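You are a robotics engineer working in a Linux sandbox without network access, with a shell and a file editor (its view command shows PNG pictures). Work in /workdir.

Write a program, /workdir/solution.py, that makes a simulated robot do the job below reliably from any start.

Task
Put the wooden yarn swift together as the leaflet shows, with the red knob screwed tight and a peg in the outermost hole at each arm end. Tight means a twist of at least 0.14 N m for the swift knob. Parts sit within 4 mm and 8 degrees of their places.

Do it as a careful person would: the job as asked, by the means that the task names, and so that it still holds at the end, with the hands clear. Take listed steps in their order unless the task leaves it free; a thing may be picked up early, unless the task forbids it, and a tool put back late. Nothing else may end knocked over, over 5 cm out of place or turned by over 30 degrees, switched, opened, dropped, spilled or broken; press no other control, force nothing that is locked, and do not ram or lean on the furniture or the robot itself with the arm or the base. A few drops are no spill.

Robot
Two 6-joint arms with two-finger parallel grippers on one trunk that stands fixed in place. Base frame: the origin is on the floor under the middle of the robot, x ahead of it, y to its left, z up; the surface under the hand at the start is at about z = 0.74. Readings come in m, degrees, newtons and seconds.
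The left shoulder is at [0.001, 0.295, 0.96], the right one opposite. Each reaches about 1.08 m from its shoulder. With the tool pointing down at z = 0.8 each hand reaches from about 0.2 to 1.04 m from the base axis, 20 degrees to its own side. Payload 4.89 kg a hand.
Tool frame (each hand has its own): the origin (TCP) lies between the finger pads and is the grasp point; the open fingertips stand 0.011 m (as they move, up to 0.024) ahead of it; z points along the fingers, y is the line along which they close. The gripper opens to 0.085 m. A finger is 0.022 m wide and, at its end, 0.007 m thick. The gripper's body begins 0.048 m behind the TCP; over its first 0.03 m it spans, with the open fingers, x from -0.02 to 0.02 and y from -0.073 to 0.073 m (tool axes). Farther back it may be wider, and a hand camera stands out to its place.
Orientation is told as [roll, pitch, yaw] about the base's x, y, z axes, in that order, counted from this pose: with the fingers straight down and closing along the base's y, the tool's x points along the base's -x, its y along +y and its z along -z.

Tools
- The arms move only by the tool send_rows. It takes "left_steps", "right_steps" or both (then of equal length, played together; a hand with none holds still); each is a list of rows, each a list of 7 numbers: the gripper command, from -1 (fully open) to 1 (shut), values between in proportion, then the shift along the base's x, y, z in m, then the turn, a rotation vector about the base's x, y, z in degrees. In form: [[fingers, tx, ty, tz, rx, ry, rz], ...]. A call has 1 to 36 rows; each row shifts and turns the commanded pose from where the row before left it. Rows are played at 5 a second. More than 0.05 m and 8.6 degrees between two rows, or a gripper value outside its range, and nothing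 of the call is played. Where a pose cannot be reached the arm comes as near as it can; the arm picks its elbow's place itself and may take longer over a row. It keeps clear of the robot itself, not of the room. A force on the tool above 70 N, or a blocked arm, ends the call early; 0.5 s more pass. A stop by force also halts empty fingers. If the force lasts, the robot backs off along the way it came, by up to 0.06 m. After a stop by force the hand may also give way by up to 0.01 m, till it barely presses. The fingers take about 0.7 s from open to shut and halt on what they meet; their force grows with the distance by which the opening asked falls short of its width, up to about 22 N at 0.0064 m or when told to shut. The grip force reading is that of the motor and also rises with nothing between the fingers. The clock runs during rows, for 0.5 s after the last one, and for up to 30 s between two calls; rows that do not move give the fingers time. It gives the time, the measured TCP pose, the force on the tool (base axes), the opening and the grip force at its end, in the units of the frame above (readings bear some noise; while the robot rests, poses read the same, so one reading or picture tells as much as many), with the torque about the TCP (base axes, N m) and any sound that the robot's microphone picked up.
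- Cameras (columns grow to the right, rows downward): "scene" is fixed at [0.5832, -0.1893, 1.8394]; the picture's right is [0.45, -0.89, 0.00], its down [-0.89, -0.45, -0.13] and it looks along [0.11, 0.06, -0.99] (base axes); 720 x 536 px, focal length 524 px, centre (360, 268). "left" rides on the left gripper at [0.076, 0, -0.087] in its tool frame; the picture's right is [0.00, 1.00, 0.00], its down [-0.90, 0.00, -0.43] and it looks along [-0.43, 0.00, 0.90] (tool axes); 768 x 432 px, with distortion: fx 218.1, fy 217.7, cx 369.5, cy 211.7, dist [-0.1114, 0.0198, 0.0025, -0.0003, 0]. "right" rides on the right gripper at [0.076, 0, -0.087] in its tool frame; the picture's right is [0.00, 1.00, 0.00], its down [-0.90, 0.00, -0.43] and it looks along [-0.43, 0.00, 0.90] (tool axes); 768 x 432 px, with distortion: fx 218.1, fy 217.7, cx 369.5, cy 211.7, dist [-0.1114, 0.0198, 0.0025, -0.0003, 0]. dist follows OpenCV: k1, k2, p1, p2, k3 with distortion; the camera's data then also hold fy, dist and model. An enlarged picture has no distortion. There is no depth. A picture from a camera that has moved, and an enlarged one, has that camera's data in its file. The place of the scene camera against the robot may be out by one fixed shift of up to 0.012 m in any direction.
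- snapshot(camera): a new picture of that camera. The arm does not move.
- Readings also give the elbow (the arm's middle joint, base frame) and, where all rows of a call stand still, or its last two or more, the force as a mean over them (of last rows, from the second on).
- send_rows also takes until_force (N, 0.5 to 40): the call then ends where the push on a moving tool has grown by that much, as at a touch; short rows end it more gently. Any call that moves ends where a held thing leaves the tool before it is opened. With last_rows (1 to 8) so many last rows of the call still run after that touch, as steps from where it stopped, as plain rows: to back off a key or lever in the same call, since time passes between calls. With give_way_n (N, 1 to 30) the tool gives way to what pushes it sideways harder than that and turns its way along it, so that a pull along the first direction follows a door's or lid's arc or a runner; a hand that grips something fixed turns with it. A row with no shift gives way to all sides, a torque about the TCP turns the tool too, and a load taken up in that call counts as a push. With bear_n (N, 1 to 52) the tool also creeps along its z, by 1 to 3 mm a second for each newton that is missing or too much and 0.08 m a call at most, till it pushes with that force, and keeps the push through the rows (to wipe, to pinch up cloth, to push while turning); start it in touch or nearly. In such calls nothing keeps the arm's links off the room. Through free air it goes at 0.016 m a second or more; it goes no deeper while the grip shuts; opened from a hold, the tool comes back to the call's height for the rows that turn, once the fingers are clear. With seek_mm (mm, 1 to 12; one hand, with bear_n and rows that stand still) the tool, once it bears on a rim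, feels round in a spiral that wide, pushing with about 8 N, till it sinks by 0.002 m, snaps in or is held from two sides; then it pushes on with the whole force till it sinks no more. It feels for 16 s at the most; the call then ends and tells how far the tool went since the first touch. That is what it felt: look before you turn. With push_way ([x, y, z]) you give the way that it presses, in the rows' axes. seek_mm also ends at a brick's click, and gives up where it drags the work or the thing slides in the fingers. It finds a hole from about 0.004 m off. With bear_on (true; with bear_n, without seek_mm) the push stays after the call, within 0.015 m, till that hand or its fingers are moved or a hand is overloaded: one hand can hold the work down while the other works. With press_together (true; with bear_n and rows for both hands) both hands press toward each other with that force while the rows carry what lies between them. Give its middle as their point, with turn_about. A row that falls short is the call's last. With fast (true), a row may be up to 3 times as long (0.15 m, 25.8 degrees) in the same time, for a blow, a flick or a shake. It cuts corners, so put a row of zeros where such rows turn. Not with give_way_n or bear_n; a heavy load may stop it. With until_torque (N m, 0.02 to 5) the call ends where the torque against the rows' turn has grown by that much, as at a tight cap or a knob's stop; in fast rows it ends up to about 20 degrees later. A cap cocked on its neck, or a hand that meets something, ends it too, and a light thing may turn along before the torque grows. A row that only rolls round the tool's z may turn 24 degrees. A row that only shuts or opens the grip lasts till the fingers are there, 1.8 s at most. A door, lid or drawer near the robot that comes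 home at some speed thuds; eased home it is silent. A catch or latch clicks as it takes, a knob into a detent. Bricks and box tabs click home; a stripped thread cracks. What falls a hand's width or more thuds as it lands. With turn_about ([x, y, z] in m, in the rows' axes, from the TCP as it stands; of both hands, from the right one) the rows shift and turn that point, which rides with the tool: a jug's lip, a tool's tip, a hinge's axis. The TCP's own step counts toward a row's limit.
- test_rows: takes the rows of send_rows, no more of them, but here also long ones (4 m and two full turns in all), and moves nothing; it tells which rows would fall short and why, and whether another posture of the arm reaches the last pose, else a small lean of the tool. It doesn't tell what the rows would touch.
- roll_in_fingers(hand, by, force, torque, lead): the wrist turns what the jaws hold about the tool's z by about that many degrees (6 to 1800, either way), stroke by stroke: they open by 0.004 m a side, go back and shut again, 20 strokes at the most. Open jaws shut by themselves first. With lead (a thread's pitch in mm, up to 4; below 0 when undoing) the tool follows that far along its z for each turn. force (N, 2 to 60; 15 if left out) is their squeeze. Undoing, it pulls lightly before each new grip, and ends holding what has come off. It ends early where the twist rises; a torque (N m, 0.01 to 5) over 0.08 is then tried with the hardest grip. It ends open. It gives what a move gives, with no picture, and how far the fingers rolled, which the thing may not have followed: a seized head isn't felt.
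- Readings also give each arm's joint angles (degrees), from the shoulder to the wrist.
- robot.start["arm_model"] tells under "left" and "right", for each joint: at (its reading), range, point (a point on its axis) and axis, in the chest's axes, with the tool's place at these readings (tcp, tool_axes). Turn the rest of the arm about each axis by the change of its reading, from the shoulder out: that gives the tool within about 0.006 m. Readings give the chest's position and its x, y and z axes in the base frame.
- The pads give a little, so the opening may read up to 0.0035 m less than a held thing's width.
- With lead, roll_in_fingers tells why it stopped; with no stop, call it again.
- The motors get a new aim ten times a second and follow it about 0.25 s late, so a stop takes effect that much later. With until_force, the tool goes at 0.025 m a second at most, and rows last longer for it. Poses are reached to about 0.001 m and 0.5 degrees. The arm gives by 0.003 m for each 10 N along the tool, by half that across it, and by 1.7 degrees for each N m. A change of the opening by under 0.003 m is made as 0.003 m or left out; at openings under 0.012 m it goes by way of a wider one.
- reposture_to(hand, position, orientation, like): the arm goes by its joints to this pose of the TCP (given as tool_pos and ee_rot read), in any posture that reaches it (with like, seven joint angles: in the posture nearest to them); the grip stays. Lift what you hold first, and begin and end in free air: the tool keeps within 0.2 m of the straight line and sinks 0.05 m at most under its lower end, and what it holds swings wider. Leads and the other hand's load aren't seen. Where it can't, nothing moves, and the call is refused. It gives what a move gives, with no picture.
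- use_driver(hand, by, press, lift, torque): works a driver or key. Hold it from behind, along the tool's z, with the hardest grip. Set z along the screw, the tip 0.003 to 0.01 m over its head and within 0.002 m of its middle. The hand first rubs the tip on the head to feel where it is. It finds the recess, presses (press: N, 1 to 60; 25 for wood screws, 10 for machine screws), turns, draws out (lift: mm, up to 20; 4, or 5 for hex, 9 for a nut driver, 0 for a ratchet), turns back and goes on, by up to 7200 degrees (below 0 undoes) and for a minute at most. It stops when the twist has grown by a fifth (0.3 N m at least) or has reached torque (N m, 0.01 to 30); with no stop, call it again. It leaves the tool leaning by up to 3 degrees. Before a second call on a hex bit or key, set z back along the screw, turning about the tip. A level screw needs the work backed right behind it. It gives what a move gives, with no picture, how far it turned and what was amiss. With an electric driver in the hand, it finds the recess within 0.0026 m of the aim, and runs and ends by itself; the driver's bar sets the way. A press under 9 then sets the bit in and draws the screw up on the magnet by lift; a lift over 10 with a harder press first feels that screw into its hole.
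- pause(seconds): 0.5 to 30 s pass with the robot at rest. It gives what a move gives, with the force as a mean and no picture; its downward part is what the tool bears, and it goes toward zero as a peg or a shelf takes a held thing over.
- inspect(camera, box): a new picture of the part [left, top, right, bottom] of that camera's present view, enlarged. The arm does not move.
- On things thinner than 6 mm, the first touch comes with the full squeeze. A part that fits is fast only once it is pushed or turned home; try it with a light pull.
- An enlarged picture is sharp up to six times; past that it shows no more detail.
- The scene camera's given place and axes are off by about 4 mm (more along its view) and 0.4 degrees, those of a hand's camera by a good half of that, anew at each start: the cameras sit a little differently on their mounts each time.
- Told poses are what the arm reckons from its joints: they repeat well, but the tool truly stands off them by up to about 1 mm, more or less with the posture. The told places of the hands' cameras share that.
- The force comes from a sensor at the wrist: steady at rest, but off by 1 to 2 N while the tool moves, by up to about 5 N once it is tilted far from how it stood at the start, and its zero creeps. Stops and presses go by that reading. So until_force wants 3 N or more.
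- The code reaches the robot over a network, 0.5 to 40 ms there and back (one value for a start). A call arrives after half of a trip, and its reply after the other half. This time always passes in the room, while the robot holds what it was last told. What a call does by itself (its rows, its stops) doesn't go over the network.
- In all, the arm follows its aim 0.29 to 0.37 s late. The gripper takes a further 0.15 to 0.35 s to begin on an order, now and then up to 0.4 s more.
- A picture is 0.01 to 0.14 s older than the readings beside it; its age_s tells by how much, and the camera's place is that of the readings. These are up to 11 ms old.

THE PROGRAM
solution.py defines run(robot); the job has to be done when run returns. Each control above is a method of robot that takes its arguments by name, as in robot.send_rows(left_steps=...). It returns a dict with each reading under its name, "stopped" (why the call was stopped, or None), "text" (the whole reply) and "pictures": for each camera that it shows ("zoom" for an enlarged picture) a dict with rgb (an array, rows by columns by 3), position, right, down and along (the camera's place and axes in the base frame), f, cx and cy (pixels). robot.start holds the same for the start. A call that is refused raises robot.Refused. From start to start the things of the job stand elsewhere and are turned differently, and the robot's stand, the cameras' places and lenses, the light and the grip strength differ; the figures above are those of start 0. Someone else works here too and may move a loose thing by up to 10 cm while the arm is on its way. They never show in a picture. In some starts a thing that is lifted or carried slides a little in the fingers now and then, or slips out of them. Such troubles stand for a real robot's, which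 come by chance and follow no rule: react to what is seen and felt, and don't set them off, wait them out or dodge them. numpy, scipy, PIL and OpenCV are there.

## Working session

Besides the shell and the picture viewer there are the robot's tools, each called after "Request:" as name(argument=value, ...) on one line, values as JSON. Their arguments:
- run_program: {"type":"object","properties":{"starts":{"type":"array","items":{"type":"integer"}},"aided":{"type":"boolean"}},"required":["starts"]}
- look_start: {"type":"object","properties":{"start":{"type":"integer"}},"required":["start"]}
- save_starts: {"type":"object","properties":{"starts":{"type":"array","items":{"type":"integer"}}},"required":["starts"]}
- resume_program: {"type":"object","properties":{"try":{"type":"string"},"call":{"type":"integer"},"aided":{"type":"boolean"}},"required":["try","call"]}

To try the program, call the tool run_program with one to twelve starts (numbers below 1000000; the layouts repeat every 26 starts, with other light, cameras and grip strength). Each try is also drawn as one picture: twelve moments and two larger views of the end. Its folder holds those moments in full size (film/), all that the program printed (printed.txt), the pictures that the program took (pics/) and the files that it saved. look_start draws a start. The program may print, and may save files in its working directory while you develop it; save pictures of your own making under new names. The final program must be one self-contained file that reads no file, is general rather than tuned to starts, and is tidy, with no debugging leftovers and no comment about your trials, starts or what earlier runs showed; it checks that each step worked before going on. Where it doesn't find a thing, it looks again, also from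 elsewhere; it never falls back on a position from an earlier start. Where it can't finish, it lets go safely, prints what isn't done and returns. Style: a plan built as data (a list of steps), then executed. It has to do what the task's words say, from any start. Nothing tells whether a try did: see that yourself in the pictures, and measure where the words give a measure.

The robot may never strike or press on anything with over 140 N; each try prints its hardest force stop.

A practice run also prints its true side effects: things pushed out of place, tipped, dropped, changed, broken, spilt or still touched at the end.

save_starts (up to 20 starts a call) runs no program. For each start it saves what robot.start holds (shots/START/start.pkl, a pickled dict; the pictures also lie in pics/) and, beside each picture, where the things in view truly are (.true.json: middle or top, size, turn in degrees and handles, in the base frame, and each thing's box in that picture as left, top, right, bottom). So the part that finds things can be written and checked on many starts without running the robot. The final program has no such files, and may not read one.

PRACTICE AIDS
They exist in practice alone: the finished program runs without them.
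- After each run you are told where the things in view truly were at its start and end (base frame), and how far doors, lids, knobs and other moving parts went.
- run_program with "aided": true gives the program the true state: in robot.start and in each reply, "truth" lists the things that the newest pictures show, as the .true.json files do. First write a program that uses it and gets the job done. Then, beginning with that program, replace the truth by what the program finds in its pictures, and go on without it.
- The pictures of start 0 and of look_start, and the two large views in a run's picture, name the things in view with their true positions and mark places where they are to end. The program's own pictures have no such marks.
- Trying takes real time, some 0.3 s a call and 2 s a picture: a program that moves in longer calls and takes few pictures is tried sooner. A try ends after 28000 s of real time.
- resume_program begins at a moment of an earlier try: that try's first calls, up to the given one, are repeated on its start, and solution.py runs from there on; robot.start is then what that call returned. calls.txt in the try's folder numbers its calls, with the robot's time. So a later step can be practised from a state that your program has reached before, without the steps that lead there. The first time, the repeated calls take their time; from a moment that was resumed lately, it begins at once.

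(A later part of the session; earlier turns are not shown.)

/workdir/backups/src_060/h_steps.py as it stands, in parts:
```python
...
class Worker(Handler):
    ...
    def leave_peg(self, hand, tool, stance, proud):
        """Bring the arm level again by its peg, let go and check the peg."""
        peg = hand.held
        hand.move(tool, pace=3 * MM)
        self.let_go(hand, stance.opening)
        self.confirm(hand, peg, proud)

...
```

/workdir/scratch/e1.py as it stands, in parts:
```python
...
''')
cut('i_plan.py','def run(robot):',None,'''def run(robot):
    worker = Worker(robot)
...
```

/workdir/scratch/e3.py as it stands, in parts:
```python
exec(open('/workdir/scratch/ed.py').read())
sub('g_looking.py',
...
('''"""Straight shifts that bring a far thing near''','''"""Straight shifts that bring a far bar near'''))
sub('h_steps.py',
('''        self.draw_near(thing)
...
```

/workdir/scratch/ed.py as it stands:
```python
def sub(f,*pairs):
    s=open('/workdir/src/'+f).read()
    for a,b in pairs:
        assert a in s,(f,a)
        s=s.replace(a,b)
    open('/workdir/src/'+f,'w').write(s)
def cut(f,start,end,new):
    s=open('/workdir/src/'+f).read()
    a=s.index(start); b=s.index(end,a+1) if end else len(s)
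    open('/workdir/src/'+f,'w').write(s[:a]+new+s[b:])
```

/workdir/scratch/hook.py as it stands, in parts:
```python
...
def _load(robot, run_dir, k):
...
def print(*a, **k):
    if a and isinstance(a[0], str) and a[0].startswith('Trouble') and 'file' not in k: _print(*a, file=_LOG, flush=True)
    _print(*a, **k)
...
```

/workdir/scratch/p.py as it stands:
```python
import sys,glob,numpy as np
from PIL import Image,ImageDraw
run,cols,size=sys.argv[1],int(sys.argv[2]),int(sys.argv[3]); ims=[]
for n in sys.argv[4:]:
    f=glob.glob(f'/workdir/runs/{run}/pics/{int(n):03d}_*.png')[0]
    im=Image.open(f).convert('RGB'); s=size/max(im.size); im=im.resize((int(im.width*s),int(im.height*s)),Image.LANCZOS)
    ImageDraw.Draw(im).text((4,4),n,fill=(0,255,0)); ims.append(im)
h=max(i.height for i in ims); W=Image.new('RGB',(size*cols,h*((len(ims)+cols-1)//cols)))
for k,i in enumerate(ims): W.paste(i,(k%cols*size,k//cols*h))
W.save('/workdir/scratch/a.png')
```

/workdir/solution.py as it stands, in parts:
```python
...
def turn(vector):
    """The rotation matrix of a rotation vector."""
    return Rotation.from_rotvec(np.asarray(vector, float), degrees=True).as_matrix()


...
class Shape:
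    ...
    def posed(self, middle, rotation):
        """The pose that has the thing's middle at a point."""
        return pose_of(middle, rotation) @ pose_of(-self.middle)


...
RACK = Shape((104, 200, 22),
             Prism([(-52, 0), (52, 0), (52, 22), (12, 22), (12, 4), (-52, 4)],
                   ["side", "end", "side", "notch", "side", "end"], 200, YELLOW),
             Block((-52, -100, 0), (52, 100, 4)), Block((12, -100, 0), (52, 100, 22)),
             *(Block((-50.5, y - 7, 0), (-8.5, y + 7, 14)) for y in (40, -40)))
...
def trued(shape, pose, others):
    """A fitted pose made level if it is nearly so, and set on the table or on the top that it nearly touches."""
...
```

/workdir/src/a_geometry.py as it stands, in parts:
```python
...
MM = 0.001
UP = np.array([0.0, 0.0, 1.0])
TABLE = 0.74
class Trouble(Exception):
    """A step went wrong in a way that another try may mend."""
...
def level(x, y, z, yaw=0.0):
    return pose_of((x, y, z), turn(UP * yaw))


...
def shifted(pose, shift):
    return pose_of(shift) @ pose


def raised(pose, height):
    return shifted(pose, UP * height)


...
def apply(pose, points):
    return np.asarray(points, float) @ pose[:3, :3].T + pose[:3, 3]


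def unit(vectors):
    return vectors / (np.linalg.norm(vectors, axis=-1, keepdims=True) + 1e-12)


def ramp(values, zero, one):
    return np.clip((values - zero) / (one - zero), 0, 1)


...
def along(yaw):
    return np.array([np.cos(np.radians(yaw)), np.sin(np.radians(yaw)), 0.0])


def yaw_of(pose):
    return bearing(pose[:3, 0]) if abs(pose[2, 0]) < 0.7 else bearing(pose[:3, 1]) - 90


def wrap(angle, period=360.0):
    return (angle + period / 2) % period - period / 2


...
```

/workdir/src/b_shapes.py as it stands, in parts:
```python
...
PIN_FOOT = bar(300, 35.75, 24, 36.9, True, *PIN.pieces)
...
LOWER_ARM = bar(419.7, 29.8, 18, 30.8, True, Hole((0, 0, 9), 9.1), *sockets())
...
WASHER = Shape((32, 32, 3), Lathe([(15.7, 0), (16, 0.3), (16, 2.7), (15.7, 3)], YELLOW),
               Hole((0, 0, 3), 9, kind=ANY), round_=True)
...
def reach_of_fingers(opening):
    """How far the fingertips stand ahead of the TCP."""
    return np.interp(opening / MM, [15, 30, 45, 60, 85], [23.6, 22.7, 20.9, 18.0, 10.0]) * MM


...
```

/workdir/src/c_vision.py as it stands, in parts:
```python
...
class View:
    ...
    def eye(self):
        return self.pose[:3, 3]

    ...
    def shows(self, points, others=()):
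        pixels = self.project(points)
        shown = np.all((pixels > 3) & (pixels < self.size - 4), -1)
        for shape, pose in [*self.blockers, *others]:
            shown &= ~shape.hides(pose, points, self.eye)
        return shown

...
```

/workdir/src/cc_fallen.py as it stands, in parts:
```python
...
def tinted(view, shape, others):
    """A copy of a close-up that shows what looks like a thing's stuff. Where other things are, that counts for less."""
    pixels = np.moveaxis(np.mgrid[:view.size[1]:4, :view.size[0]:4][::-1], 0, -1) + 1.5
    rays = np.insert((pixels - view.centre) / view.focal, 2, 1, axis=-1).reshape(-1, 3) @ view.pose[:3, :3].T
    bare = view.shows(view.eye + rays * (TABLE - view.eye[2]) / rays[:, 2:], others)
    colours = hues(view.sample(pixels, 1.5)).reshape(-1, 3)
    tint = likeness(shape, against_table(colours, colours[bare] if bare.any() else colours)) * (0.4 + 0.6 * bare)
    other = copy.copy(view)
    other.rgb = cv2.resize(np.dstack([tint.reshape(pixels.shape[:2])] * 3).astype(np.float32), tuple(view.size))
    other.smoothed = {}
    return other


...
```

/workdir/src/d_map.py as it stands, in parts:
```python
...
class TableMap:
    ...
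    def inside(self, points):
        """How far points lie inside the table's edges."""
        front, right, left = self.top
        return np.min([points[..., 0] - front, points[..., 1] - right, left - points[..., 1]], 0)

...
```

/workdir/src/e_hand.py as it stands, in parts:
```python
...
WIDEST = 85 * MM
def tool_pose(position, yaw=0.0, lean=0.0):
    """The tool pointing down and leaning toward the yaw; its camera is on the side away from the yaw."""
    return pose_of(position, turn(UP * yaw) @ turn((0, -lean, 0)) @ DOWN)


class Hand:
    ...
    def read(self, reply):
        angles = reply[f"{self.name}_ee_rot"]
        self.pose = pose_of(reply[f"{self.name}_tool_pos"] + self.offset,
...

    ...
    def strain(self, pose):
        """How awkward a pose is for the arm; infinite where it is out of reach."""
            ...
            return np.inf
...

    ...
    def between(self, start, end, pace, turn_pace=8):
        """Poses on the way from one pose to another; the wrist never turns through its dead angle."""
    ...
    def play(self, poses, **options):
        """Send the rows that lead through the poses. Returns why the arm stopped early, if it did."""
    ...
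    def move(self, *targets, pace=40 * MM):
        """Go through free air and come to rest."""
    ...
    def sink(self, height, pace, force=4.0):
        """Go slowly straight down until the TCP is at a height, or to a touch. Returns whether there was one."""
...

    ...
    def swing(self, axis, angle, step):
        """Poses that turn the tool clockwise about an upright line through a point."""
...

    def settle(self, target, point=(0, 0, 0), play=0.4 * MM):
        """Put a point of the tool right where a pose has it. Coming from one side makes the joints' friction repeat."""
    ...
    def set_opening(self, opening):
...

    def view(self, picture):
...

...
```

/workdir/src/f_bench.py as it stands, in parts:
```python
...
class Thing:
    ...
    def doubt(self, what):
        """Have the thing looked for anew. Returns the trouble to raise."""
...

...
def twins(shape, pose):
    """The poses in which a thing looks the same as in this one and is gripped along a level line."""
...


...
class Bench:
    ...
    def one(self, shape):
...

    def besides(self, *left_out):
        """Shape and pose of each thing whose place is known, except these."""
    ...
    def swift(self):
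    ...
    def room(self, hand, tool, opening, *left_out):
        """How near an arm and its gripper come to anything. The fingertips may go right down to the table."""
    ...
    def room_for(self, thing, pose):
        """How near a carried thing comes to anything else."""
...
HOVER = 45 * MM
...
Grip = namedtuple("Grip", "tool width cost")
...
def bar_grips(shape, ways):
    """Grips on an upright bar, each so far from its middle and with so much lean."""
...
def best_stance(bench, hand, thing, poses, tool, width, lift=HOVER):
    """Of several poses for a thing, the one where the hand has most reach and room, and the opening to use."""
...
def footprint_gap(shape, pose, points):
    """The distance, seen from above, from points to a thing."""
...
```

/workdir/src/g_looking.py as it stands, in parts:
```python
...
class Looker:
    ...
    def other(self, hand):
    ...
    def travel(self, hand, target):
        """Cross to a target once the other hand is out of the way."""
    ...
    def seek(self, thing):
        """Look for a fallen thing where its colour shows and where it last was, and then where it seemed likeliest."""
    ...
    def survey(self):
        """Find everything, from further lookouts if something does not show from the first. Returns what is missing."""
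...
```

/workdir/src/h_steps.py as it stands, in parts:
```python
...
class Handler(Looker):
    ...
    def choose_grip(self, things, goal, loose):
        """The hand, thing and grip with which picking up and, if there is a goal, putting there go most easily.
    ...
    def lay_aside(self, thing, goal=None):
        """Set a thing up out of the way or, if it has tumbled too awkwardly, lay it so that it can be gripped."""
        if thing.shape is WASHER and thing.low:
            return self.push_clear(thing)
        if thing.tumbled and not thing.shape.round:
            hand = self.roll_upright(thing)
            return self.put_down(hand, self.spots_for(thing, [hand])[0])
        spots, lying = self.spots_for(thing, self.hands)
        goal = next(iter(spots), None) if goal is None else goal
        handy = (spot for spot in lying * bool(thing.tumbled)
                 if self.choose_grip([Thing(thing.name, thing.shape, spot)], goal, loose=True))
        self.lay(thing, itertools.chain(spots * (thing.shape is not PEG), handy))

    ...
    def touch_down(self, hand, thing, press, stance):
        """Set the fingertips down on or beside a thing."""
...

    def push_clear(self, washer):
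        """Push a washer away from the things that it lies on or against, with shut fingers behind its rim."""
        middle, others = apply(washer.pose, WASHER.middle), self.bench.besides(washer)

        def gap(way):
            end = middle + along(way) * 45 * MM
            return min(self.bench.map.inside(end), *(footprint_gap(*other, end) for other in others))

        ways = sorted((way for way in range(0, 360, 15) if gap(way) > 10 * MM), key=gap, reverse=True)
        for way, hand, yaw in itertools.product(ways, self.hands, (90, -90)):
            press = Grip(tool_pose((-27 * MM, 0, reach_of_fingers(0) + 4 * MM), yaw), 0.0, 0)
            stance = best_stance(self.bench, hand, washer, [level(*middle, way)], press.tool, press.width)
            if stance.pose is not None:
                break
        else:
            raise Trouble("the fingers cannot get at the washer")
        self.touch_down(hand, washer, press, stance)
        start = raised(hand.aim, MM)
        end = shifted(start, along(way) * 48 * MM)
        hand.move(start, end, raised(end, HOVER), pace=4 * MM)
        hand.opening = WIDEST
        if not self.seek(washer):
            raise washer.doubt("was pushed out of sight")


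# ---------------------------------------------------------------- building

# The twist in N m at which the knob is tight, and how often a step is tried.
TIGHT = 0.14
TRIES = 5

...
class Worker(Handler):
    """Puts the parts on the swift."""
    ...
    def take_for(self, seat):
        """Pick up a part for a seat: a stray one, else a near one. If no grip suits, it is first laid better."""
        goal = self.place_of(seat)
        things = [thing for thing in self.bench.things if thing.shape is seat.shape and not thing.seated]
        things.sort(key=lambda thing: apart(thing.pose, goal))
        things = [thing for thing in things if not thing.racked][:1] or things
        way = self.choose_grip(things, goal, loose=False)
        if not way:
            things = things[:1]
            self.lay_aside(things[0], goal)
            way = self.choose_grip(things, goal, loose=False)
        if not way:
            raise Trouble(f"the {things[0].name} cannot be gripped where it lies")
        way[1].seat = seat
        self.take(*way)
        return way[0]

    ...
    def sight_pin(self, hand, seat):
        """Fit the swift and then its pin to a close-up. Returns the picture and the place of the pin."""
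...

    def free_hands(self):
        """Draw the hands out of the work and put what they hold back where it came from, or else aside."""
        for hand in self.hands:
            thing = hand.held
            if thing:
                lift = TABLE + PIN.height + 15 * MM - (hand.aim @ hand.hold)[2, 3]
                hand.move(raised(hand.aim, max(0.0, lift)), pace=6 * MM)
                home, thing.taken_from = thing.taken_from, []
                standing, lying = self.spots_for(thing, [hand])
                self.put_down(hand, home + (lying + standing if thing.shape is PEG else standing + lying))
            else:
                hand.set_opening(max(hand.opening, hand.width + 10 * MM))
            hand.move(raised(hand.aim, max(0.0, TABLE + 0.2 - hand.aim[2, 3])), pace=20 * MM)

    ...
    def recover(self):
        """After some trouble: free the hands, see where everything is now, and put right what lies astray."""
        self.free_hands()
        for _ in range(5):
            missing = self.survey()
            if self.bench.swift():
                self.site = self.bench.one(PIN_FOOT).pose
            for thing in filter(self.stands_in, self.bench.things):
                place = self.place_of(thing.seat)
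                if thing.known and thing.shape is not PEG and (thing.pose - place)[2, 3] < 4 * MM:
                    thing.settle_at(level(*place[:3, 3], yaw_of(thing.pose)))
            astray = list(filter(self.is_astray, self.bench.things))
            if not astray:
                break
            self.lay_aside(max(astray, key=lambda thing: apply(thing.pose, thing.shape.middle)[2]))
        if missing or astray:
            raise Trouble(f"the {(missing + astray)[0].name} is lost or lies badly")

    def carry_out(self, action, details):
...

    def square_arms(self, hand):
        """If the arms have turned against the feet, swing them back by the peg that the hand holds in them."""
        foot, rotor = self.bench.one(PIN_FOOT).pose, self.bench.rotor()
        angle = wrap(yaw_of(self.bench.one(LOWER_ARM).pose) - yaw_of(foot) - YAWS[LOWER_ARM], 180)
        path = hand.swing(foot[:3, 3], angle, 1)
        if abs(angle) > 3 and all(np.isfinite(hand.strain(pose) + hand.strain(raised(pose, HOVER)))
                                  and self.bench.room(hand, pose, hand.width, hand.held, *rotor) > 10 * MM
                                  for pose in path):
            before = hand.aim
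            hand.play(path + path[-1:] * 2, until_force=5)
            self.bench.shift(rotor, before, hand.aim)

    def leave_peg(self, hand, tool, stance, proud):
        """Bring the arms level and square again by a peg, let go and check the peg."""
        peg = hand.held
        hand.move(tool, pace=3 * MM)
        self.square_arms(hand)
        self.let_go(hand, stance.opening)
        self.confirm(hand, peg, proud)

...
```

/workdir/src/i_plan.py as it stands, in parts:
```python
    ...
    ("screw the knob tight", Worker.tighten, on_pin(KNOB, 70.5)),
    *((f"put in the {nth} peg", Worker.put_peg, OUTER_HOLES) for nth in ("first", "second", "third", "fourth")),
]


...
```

View /workdir/scratch/a.png

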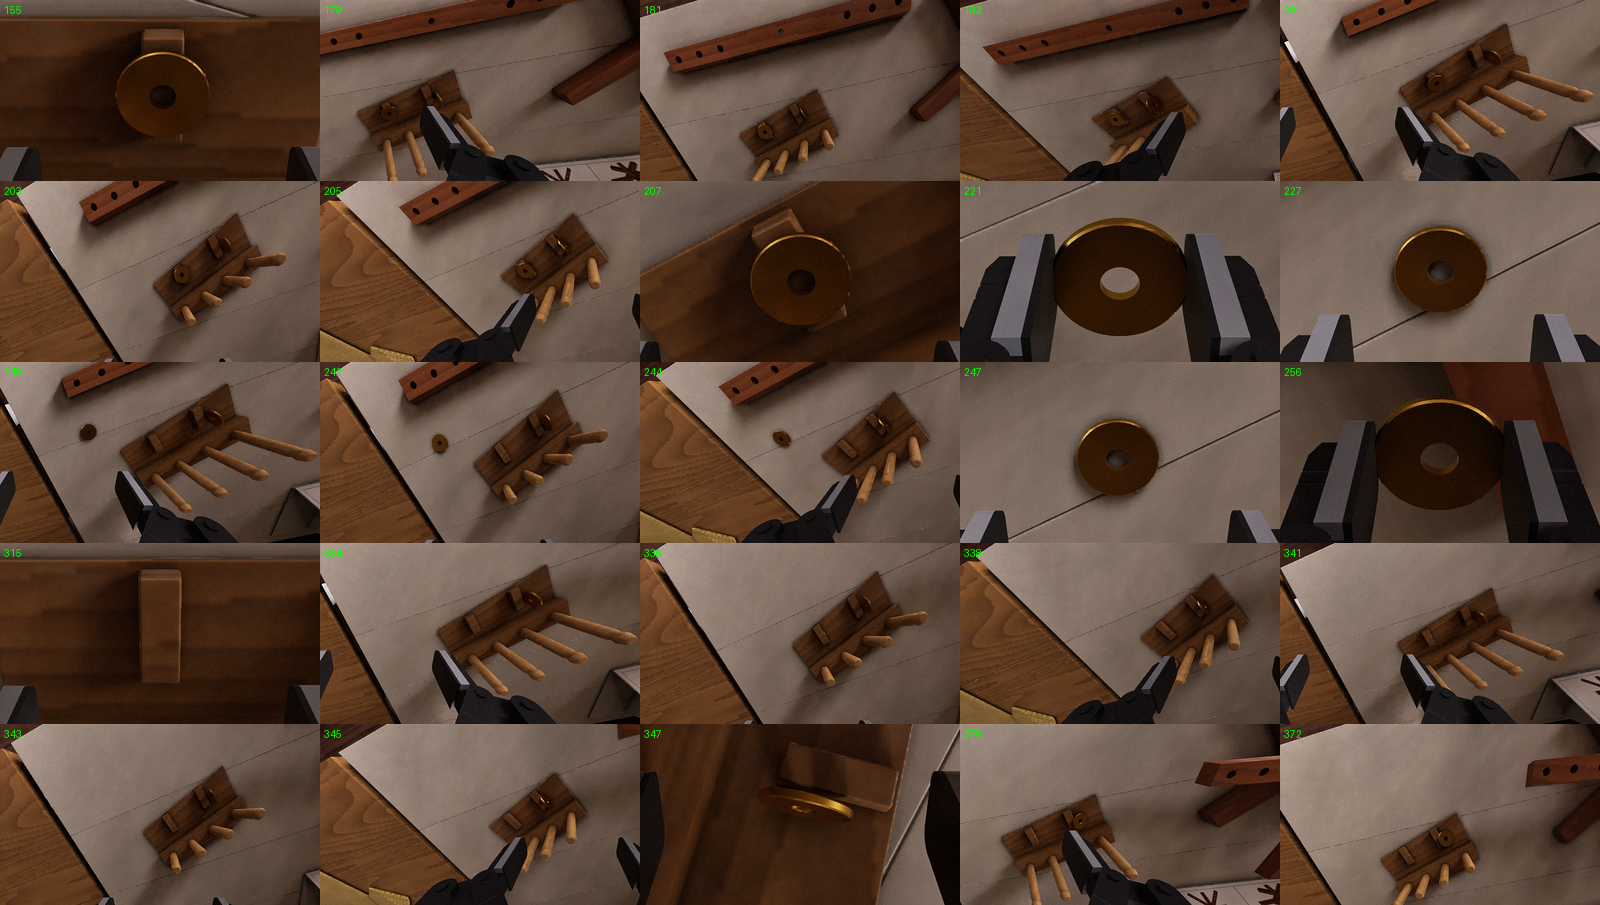

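```bash
cd /workdir; ls runs/062_start81/pics | grep png | tr '\n' ' ' | cut -c900-; echo; awk '$1>=280 && $1<345' runs/062_start81/calls.txt | awk '{printf "%s:%s:%s ", $1,$2,substr($4,1,4)}'; echo; python scratch/p.py 062_start83 2 760 370 372 374 389; cp scratch/a.png scratch/b.png
```

```text
ng 262_zoom.png 264_zoom.png 270_zoom.png 271_zoom.png 280_zoom.png 282_zoom.png 297_left.png 298_right.png 299_zoom.png 302_zoom.png 304_zoom.png 307_zoom.png 310_zoom.png 312_zoom.png 314_zoom.png 319_left.png 320_right.png 323_zoom.png 325_zoom.png 327_zoom.png 330_zoom.png 333_zoom.png 335_zoom.png 338_left.png 339_right.png 342_zoom.png 344_zoom.png 346_zoom.png 350_zoom.png 352_zoom.png 354_zoom.png 361_left.png 362_right.png 363_zoom.png 366_zoom.png 369_zoom.png 371_zoom.png 374_zoom.png 376_zoom.png 378_zoom.png 383_left.png 384_right.png 387_zoom.png 389_zoom.png 391_zoom.png 395_zoom.png 397_zoom.png 399_zoom.png 403_left.png 404_right.png 407_zoom.png 409_zoom.png 411_zoom.png 414_zoom.png 416_zoom.png 419_zoom.png 427_left.png 428_right.png 429_zoom.png 432_zoom.png 434_zoom.png 436_zoom.png 439_zoom.png 441_zoom.png 443_zoom.png 448_left.png 449_right.png 452_zoom.png 454_zoom.png 456_zoom.png 459_zoom.png 461_zoom.png 463_zoom.png 467_left.png 468_right.png 471_zoom.png 473_zoom.png 475_zoom.png 478_zoom.png 480_zoom.png 482_zoom.png 490_left.png 491_right.png 492_zoom.png 495_zoom.png 497_zoom.png 499_zoom.png 503_zoom.png 505_zoom.png 507_zoom.png 512_left.png 513_right.png 516_zoom.png 518_zoom.png 520_zoom.png 523_zoom.png 525_zoom.png 527_zoom.png 530_left.png 531_right.png 535_zoom.png 537_zoom.png 539_zoom.png 542_zoom.png 544_zoom.png 546_zoom.png 

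280:638.7:send 281:638.7:insp 282:641.2:send 283:641.2:insp 284:652.7:send 285:657.2:send 286:657.2:insp 287:659.7:send 288:659.7:insp 289:662.2:send 290:662.2:insp 291:670.9:send 292:674.5:send 293:674.5:snap 294:674.5:snap 295:680.5:send 296:683.2:send 297:683.2:insp 298:685.7:send 299:685.7:insp 300:688.2:send 301:688.2:insp 302:699.0:send 303:703.6:send 304:703.6:insp 305:706.1:send 306:706.1:insp 307:708.6:send 308:708.6:insp 309:715.6:send 310:717.0:send 311:717.9:send 312:719.2:send 313:721.5:send 314:724.6:send 315:724.6:snap 316:724.6:snap 317:727.2:insp 318:731.1:send 319:733.8:send 320:733.8:insp 321:736.3:send 322:736.3:insp 323:738.9:send 324:738.9:insp 325:749.7:send 326:754.2:send 327:754.2:insp 328:756.8:send 329:756.8:insp 330:759.3:send 331:759.3:insp 332:769.2:send 333:772.7:send 334:775.8:send 335:775.8:snap 336:775.9:snap 337:781.4:send 338:784.1:send 339:784.1:insp 340:786.6:send 341:786.6:insp 342:789.1:send 343:789.1:insp 344:799.8:send 
```

View /workdir/scratch/b.png

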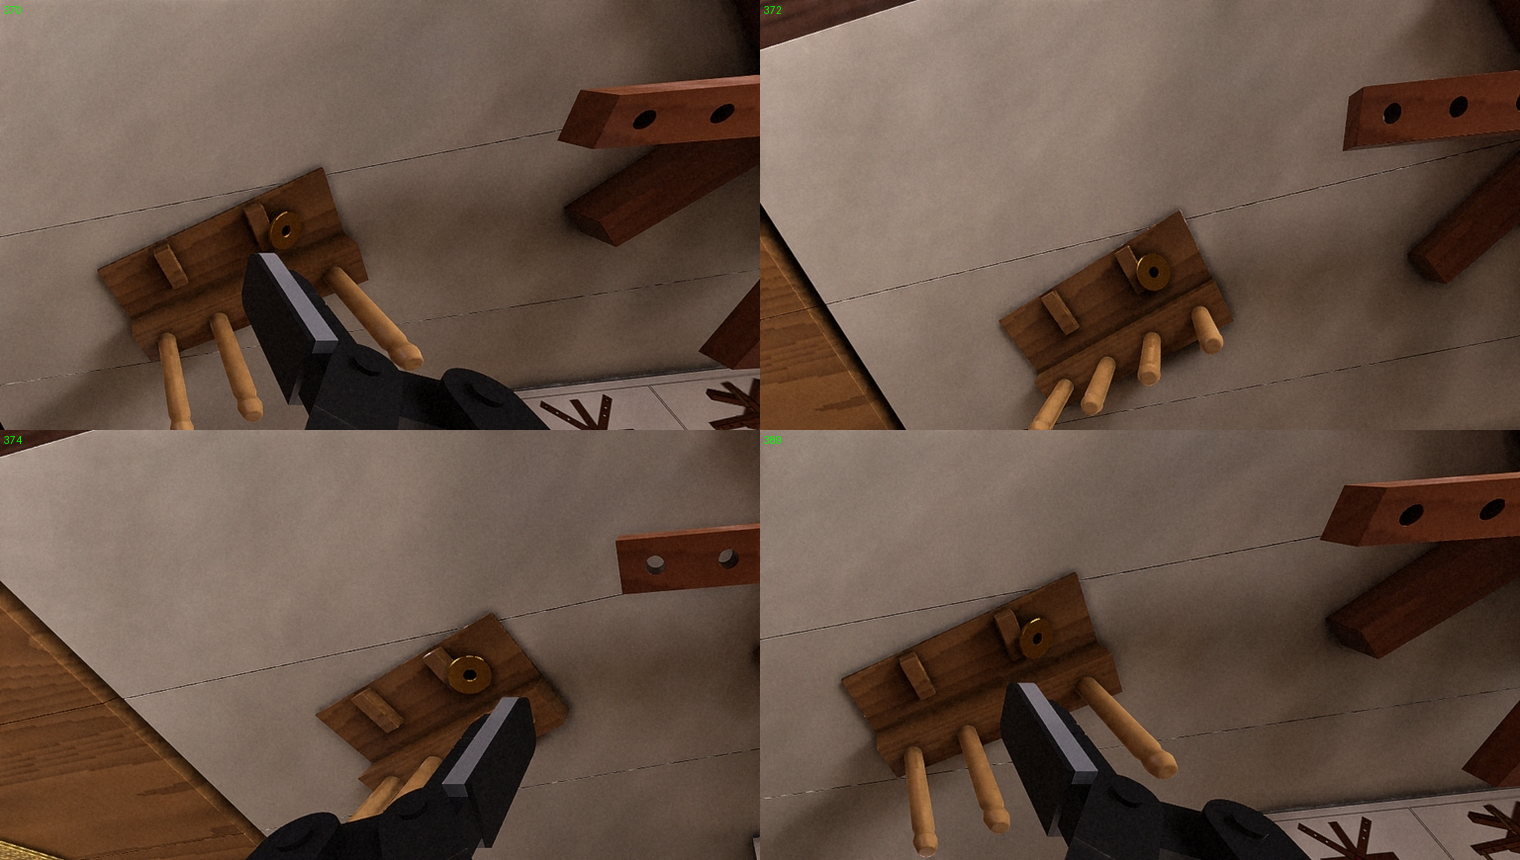

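```bash
cd /workdir; python scratch/p.py 062_start81 3 520 282 297 299 302 304 307 310 312 314 319 323 330
```

```text
(no output)
```

View /workdir/scratch/a.png

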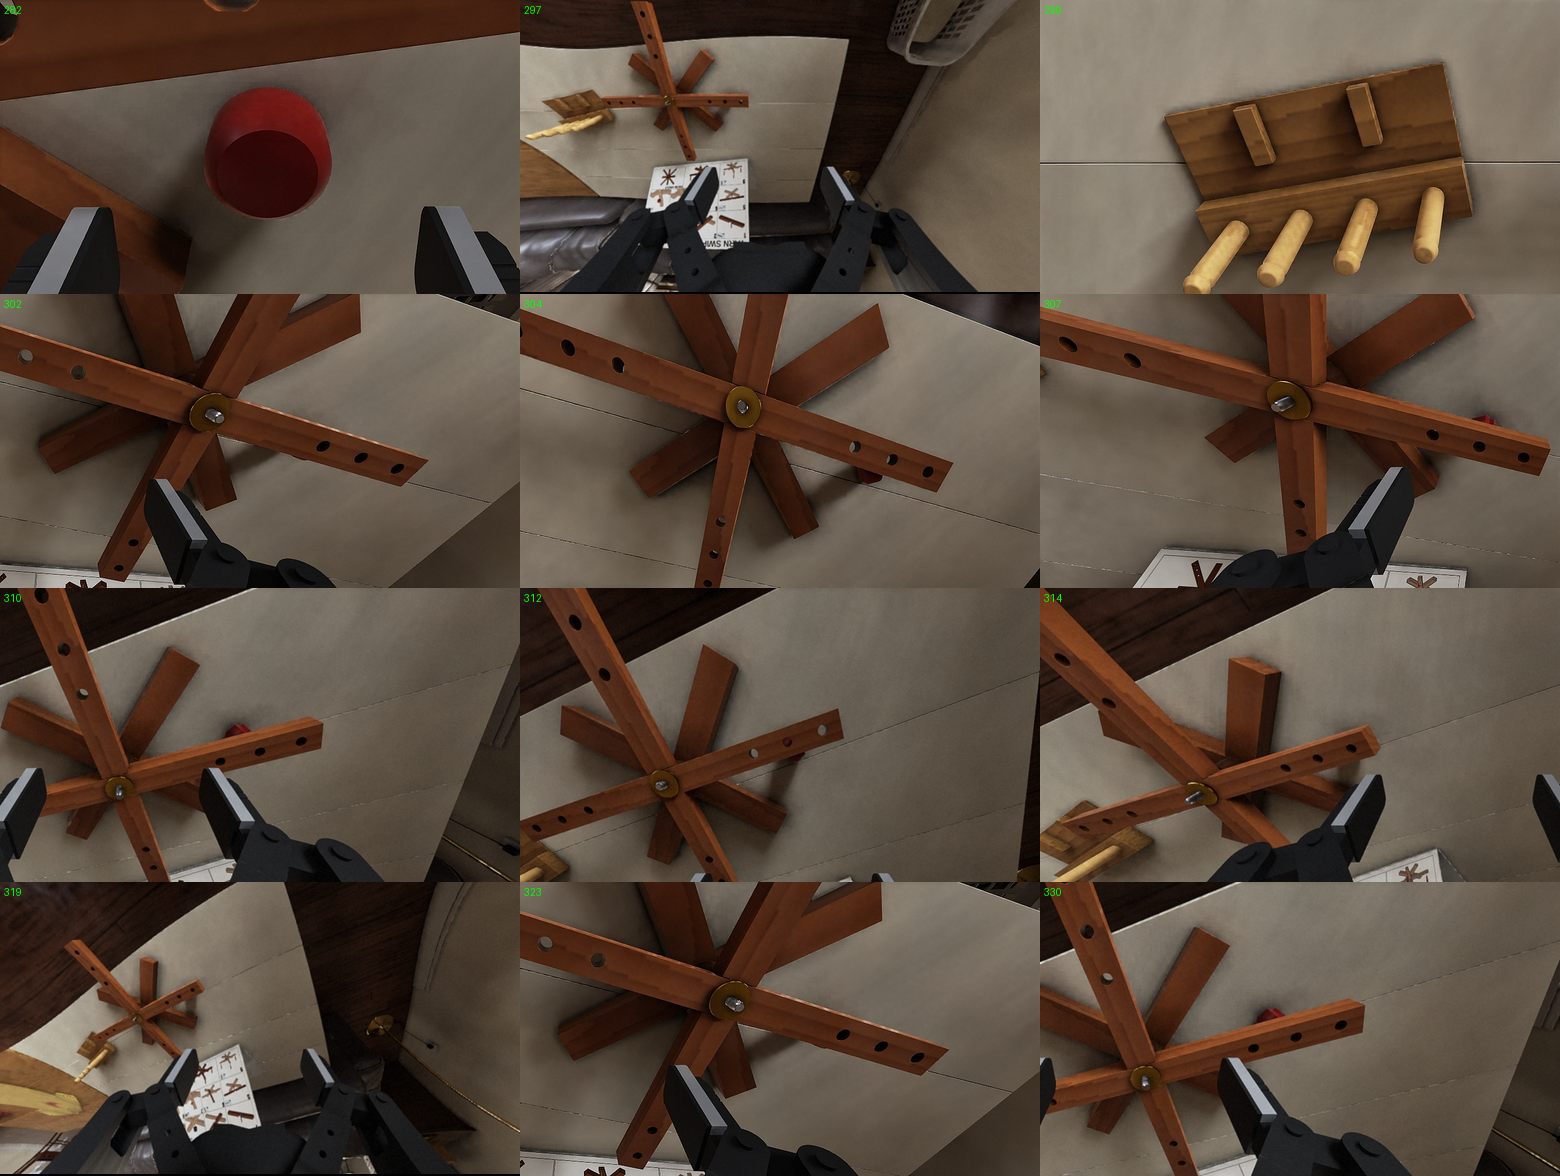

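```bash
cd /workdir; cat > /tmp/e.py <<'EOF'
exec(open('/workdir/scratch/ed.py').read())
sub('cc_fallen.py',('''    bare = view.shows(view.eye + rays * (TABLE - view.eye[2]) / rays[:, 2:], others)
''','''    ground = view.eye + rays * (TABLE - view.eye[2]) / rays[:, 2:]
    bare, alone = view.shows(ground, others), view.shows(ground, [other for other in others if other[0] is shape])
    weight = 0.4 * alone + 0.6 * bare
'''),(''' * (0.4 + 0.6 * bare)''',''' * weight'''))
sub('h_steps.py',('''        if thing.shape is WASHER and thing.low:
            return self.push_clear(thing)
''','''        if thing.shape is WASHER and not self.choose_grip([thing], None, loose=True):
            return self.drag_clear(thing)
'''),('TRIES = 5','TRIES = 7'),('''        way = self.choose_grip(things, goal, loose=False)
        if not way:
            things = things[:1]
            self.lay_aside(things[0], goal)
            way = self.choose_grip(things, goal, loose=False)
''','''        way = self.choose_grip(things, goal, loose=False)
        if not way:
            things = things[:1]
            self.lay_aside(things[0], goal)
            way = self.choose_grip(things, goal, loose=False)
'''))
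cut('h_steps.py','    def push_clear(self, washer):','''

# ---------------------------------------------------------------- building''','''    def choose_drag(self, washer):
        """A shift that takes a washer out to the open table, and the hand and press that can do it."""
        top = level(*apply(washer.pose, WASHER.middle)[:2], apply(washer.pose, WASHER.hull())[:, 2].max())
        drags = drags_of(self.bench, washer)
        for shift, aside, hand in itertools.product(drags, (0, 7 * MM), self.hands):
            press = Grip(tool_pose(UP * (reach_of_fingers(0) + 2 * MM)), 0.0, 0)
            poses = [pose for pose in twins(WASHER, shifted(top, unit(shift) * aside))
                     if all(np.isfinite(hand.strain(tool)) and self.bench.room(hand, tool, 0.0, washer) > 2 * MM
                            for tool in (shifted(pose, shift * share) @ press.tool for share in (1, 0.6, 0.3)))]
            stance = best_stance(self.bench, hand, washer, poses, press.tool, press.width, 25 * MM)
            if stance.pose is not None:
                return shift, hand, press, stance
        raise Trouble("the fingers cannot get at the washer")

    def drag_clear(self, washer):
        """Drag a washer away from the things that it lies on or against, with shut fingertips on top of it."""
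        shift, hand, press, stance = self.choose_drag(washer)
        self.touch_down(hand, washer, press, stance)
        hand.press([hand.aim] * 4 + hand.between(hand.aim, shifted(hand.aim, shift), 3 * MM), 3)
        hand.move(raised(hand.aim, HOVER), pace=10 * MM)
        washer.pose, hand.opening = shifted(washer.pose, shift), WIDEST
        if not self.seek(washer):
            raise washer.doubt("was dragged out of sight")
''')
open('/workdir/src/f_bench.py','a').write('''

def drags_of(bench, washer):
    """Straight shifts that take a washer out to the open table without running it into anything, the best first."""
    middle, found = apply(washer.pose, WASHER.middle), []
    for way in range(0, 360, 15):
        for length in np.arange(0.01, 0.11, 0.01):
            shift = along(way) * length
            if bench.room_for(washer, shifted(washer.pose, shift + UP * 2 * MM)) <= 0:
                break
            gap = min(bench.map.inside(middle + shift),
                      *(footprint_gap(*other, middle + shift) for other in bench.besides(washer)))
            if gap > 20 * MM and length > 25 * MM:
                found.append((10 * length + ramp(gap, 40 * MM, 20 * MM), shift))
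    return [shift for _, shift in sorted(found, key=lambda entry: entry[0])[:30]]
''')
cut('h_steps.py','    def square_arms(self, hand):','    def leave_peg','')
sub('h_steps.py',('''        """Bring the arms level and square again by a peg, let go and check the peg."""''','''        """Bring the arm level again by its peg, let go and check the peg."""'''),('''        self.square_arms(hand)
''',''),
('''    def free_hands(self):''','''    def arms_askew(self):
        """How far the arms are turned from their place between the feet."""
        foot, arm = self.bench.one(PIN_FOOT), self.bench.one(LOWER_ARM)
        return wrap(yaw_of(arm.pose) - yaw_of(foot.pose) - arm.seat.yaw, 180) if arm.seated else 0.0

    def arms_at(self, angle):
        """Each arm on the pin, with the pose that it has when the arms are turned so far from their place."""
        return [(arm, arm.pose @ level(0, 0, 0, angle - self.arms_askew()))
                for arm in self.bench.rotor() if not arm.shape.round]

    def choose_turn(self, angle):
        """The hand, arm and grip with which the arms can be turned to an angle from their place, if they have room."""
        rotor, best = self.bench.rotor(), (np.inf,)
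        sweep = [self.arms_at(step) for step in np.linspace(self.arms_askew(), angle, 12)]
        for arm, pose in itertools.chain(*sweep[2:]):
            if self.bench.gap(np.pad(apply(pose, arm.shape.hull()), ((0, 0), (0, 1))), *self.bench.swift()) < 5 * MM:
                return ()
        for hand, stations, yaw in itertools.product(self.hands, zip(*sweep), (0, 180)):
            arm = stations[0][0]
            tool = level(0, 0, 0, yaw) @ bar_grips(arm.shape, [(60, 0)])[0].tool
            path = [raised(pose @ tool, lift) for _, pose in stations for lift in (0, HOVER)]
            cost = max(map(hand.strain, path))
            if cost < best[0] and all(self.bench.room(hand, pose, 45 * MM, *rotor) > 4 * MM for pose in path):
                best = (cost, hand, arm, tool)
        return best[1:]

    def turn_arms(self, angle):
        """Grip an arm near the pin and swing it to an angle from its place. Returns whether there was a way to."""
        way = self.choose_turn(angle)
        if way:
            hand, arm, tool = way
            hand.opening = 45 * MM
            self.travel(hand, raised(arm.pose @ tool, HOVER))
            _, pin = self.sight_pin(hand, arm.seat)
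            hand.settle(raised(arm.pose @ tool, HOVER - 10 * MM), play=0.6 * MM)
            if hand.sink((arm.pose @ tool)[2, 3], 3.5 * MM, 5):
                raise Trouble(f"the fingers met something beside the {arm.name}")
            hand.set_opening(0.0)
            before, path = hand.pose, hand.swing(pin, self.arms_askew() - angle, 2)
            hand.play(path + path[-1:] * 2, until_force=8)
            turned = level(*pin, wrap(yaw_of(hand.pose) - yaw_of(before)))
            self.bench.shift(self.bench.rotor(), level(*pin), turned)
            hand.set_opening(45 * MM)
            hand.move(raised(hand.aim, HOVER), pace=10 * MM)
            self.sight_pin(hand, arm.seat)
        return bool(way)

    def gap_to_arms(self, angle, things):
        """How near, seen from above, the arms come to any of some things that lie lower than they do."""
        hulls = [apply(thing.pose, thing.shape.hull()) for thing in things]
        return min([0.05] + [footprint_gap(arm.shape, pose, hull).min() for arm, pose in self.arms_at(angle)
                             for hull in hulls if hull[:, 2].max() < pose[2, 3]])

    def strays(self):
        """The small parts that lie about."""
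        return [thing for thing in self.bench.things
                if thing.known and thing.shape.round and not (thing.seated or thing.racked)]

    def is_covered(self, thing):
        """Whether an arm keeps the fingers from a part that lies under it."""
        return self.gap_to_arms(self.arms_askew(), [thing]) < 15 * MM and not self.choose_grip([thing], None, True)

    def uncover(self):
        """Turn the arms so as to bare the table under them. Returns whether that could be done."""
        angles = [angle for angle in (35, -35, 25, -25, 0) if abs(angle - self.arms_askew()) > 20]
        angles.sort(key=lambda angle: -self.gap_to_arms(angle, self.strays()))
        return any(map(self.turn_arms, angles))

    def free_hands(self):'''),
('''        self.free_hands()
        for _ in range(5):
            missing = self.survey()
''','''        self.free_hands()
        turned = False
        for _ in range(6):
            missing = self.survey()
'''),
('''            if not astray:
                break
            self.lay_aside(max(astray, key=lambda thing: apply(thing.pose, thing.shape.middle)[2]))
        if missing or astray:
            raise Trouble(f"the {(missing + astray)[0].name} is lost or lies badly")
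''','''            if not turned and (missing or any(map(self.is_covered, self.strays()))) and self.uncover():
                turned = True
            elif astray:
                self.lay_aside(max(astray, key=lambda thing: apply(thing.pose, thing.shape.middle)[2]))
            else:
                break
        if missing or astray:
            raise Trouble(f"the {(missing + astray)[0].name} is lost or lies badly")
        if abs(self.arms_askew()) > 8 and self.gap_to_arms(0, self.strays()) > 15 * MM:
            self.turn_arms(0)
'''))
open('/workdir/src/h_steps.py','a').write('''
    def square_arms(self):
        """The arms turn freely, so the knob or the fingers may have dragged them out of their place."""
        if abs(self.arms_askew()) > 3:
            self.turn_arms(0)
        if abs(self.arms_askew()) > 6:
            raise Trouble("the arms are not midway between the feet")
''')
sub('i_plan.py',('''"third", "fourth")),
''','''"third", "fourth")),
    ("turn the arms to midway between the feet", Worker.square_arms),
'''))
EOF
python /tmp/e.py; ./build.sh dev; grep -n "\.low\b" src/*.py; sed -n 40,111p src/a_geometry.py
```

```text
src/b_shapes.py:65:        self.low, self.high = np.array(low) * MM, np.array(high) * MM
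src/b_shapes.py:68:        enter, leave = crossing(points, eye - points, self.low + 0.2 * MM, self.high - 0.2 * MM)
src/b_shapes.py:72:        return np.linalg.norm(np.maximum(0, np.maximum(self.low - points, points - self.high)), axis=-1)
src/f_bench.py:162:    if thing.tumbled and shape is WASHER and thing.low:
def turn(vector):
    """The rotation matrix of a rotation vector."""
    return Rotation.from_rotvec(np.asarray(vector, float), degrees=True).as_matrix()


def turn_between(start, end):
    """The rotation vector that takes one rotation matrix to another."""
    return Rotation.from_matrix(end @ start.T).as_rotvec(degrees=True)


def level(x, y, z, yaw=0.0):
    return pose_of((x, y, z), turn(UP * yaw))


def nudge(pose, step):
    """The pose after a shift and a turn (six numbers) in its own axes."""
    return pose @ pose_of(step[:3], turn(step[3:6]))


def shifted(pose, shift):
    return pose_of(shift) @ pose


def raised(pose, height):
    return shifted(pose, UP * height)


def inverse(pose):
    return np.linalg.inv(pose)


def apply(pose, points):
    return np.asarray(points, float) @ pose[:3, :3].T + pose[:3, 3]


def unit(vectors):
    return vectors / (np.linalg.norm(vectors, axis=-1, keepdims=True) + 1e-12)


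def ramp(values, zero, one):
    return np.clip((values - zero) / (one - zero), 0, 1)


def bearing(vector):
    return np.degrees(np.arctan2(vector[1], vector[0]))


def along(yaw):
    return np.array([np.cos(np.radians(yaw)), np.sin(np.radians(yaw)), 0.0])


def yaw_of(pose):
    return bearing(pose[:3, 0]) if abs(pose[2, 0]) < 0.7 else bearing(pose[:3, 1]) - 90


def wrap(angle, period=360.0):
    return (angle + period / 2) % period - period / 2


def slant(pose):
    """How far the z axis of a pose stands off the vertical."""
    return np.degrees(np.arccos(np.clip(pose[2, 2], -1, 1)))


def quarters_of(pose):
    """By how many quarter turns a pose is rolled about its x axis."""
    return round(np.degrees(np.arctan2(pose[2, 1], pose[2, 2])) / 90)


def apart(a, b):
    """The level distance between two poses."""
    return np.linalg.norm(a[:2, 3] - b[:2, 3])
```

```bash
cd /workdir; cat > scratch/t45.py <<'EOF'
import sys,os,time,pickle,numpy as np
os.chdir('/tmp/b'); exec(open('/workdir/solution.py').read())
class R: Refused=Exception; start={}
def world(run,k):
    r=R(); r.start={}; return _load(r,f'/workdir/runs/{run}',k)
if __name__=='__main__':
  for run in sys.argv[1:]:
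    w=world(run,11); rack=w.bench.one(RACK).pose
    wa=next(t for t in w.bench.things if t.shape is WASHER and not t.seated); wa.racked=False
    print(run,'rack',_ps(rack))
    cases={}
    for y in (40,-40):
      for s in (1,-1):
        for x in (-20,-32):
          cases[f'tilt {y} {s} {x}']=WASHER.posed((x*MM,(y+s*16)*MM,12*MM),turn((-s*22,0,0)))
        cases[f'edge {y} {s}']=WASHER.posed((-18*MM,(y+s*11)*MM,20*MM),turn((-s*80,0,0)))
        cases[f'flat {y} {s}']=level(-10*MM,(y+s*25)*MM,4*MM)
    cases['wall']=WASHER.posed((3*MM,0,17*MM),turn((0,-55,0)))
    for name,p in cases.items():
        wa.pose=trued(WASHER,rack@p,w.bench.besides(wa)); t=time.time()
        g=w.choose_grip([wa],None,True)
        try: sh,h,pr,st=w.choose_drag(wa); d=f'{h.name} {(rack[:3,:3].T@sh*1000)[:2]} yaw {wrap(yaw_of(st.pose)-yaw_of(rack)):.0f} cost {st.cost:.1f}'
        except Trouble as e: d='NONE'
        print('  ',name,'grip' if g else '-',d,f'{time.time()-t:.1f}s',flush=True)
EOF
python scratch/t45.py 060_start74 060_start68
```

```text
060_start74 rack [ 800.8 -484.6  740. ] yaw 2.0 sl 0.0
   tilt 40 1 -20 - right [-76.5  23.3] yaw -12 cost 0.5 0.5s
   tilt 40 1 -32 - right [-60.    2.1] yaw -12 cost 0.5 0.6s
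   edge 40 1 - right [-76.5  23.3] yaw -12 cost 0.0 0.6s
   flat 40 1 - right [ 2.7 80. ] yaw -12 cost 1.4 1.2s
   tilt 40 -1 -20 - right [-80.    2.7] yaw -12 cost 0.5 0.5s
   tilt 40 -1 -32 - right [-60.    2.1] yaw -12 cost 0.5 0.5s
   edge 40 -1 - right [-80.    2.7] yaw -2 cost 0.0 0.6s
   flat 40 -1 - right [-89.9   3.1] yaw -2 cost 1.4 1.2s
   tilt -40 1 -20 - right [-76.5  23.3] yaw -12 cost 0.5 0.5s
   tilt -40 1 -32 - right [-60.    2.1] yaw -22 cost 0.5 0.5s
   edge -40 1 - right [-76.5  23.3] yaw -2 cost 0.0 0.6s
   flat -40 1 - right [-86.1  26.3] yaw -12 cost 1.4 1.1s
   tilt -40 -1 -20 - right [-80.    2.7] yaw -22 cost 0.5 0.4s
   tilt -40 -1 -32 - right [-60.    2.1] yaw -22 cost 0.5 0.5s
   edge -40 -1 - right [-80.    2.7] yaw -12 cost 0.0 0.6s
   flat -40 -1 - right [-23.3 -76.5] yaw -2 cost 1.5 1.0s
   wall grip right [-95.7  29.2] yaw -2 cost 0.5 1.1s
060_start68 rack [ 787.9 -419.1  740. ] yaw -18.5 sl 0.0
   tilt 40 1 -20 - right [-78.4  16. ] yaw 8 cost 0.5 0.5s
   tilt 40 1 -32 - right [-59.9  -3.6] yaw 8 cost 0.5 0.6s
   edge 40 1 - right [-78.4  16. ] yaw 8 cost 0.0 0.7s
   flat 40 1 - right [-4.9 79.9] yaw 8 cost 1.4 1.3s
   tilt 40 -1 -20 - right [-78.4  16. ] yaw 8 cost 0.5 0.5s
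   tilt 40 -1 -32 - right [-59.9  -3.6] yaw 8 cost 0.5 0.5s
   edge 40 -1 - right [-79.9  -4.9] yaw 8 cost 0.0 0.6s
   flat 40 -1 - right [-89.8  -5.5] yaw 8 cost 1.4 1.3s
   tilt -40 1 -20 - right [-78.4  16. ] yaw 8 cost 0.5 0.5s
   tilt -40 1 -32 - right [-59.9  -3.6] yaw 8 cost 0.5 0.6s
   edge -40 1 - right [-78.4  16. ] yaw 8 cost 0.0 0.6s
   flat -40 1 - right [-88.2  18. ] yaw -2 cost 1.4 1.2s
   tilt -40 -1 -20 - right [-78.4  16. ] yaw 8 cost 0.5 0.4s
   tilt -40 -1 -32 - right [-59.9  -3.6] yaw 8 cost 0.5 0.5s
   edge -40 -1 - right [-79.9  -4.9] yaw 8 cost 0.0 0.6s
   flat -40 -1 - right [-16.  -78.4] yaw -2 cost 1.4 1.1s
   wall grip right [-98.  20.] yaw -2 cost 0.5 1.1s
```

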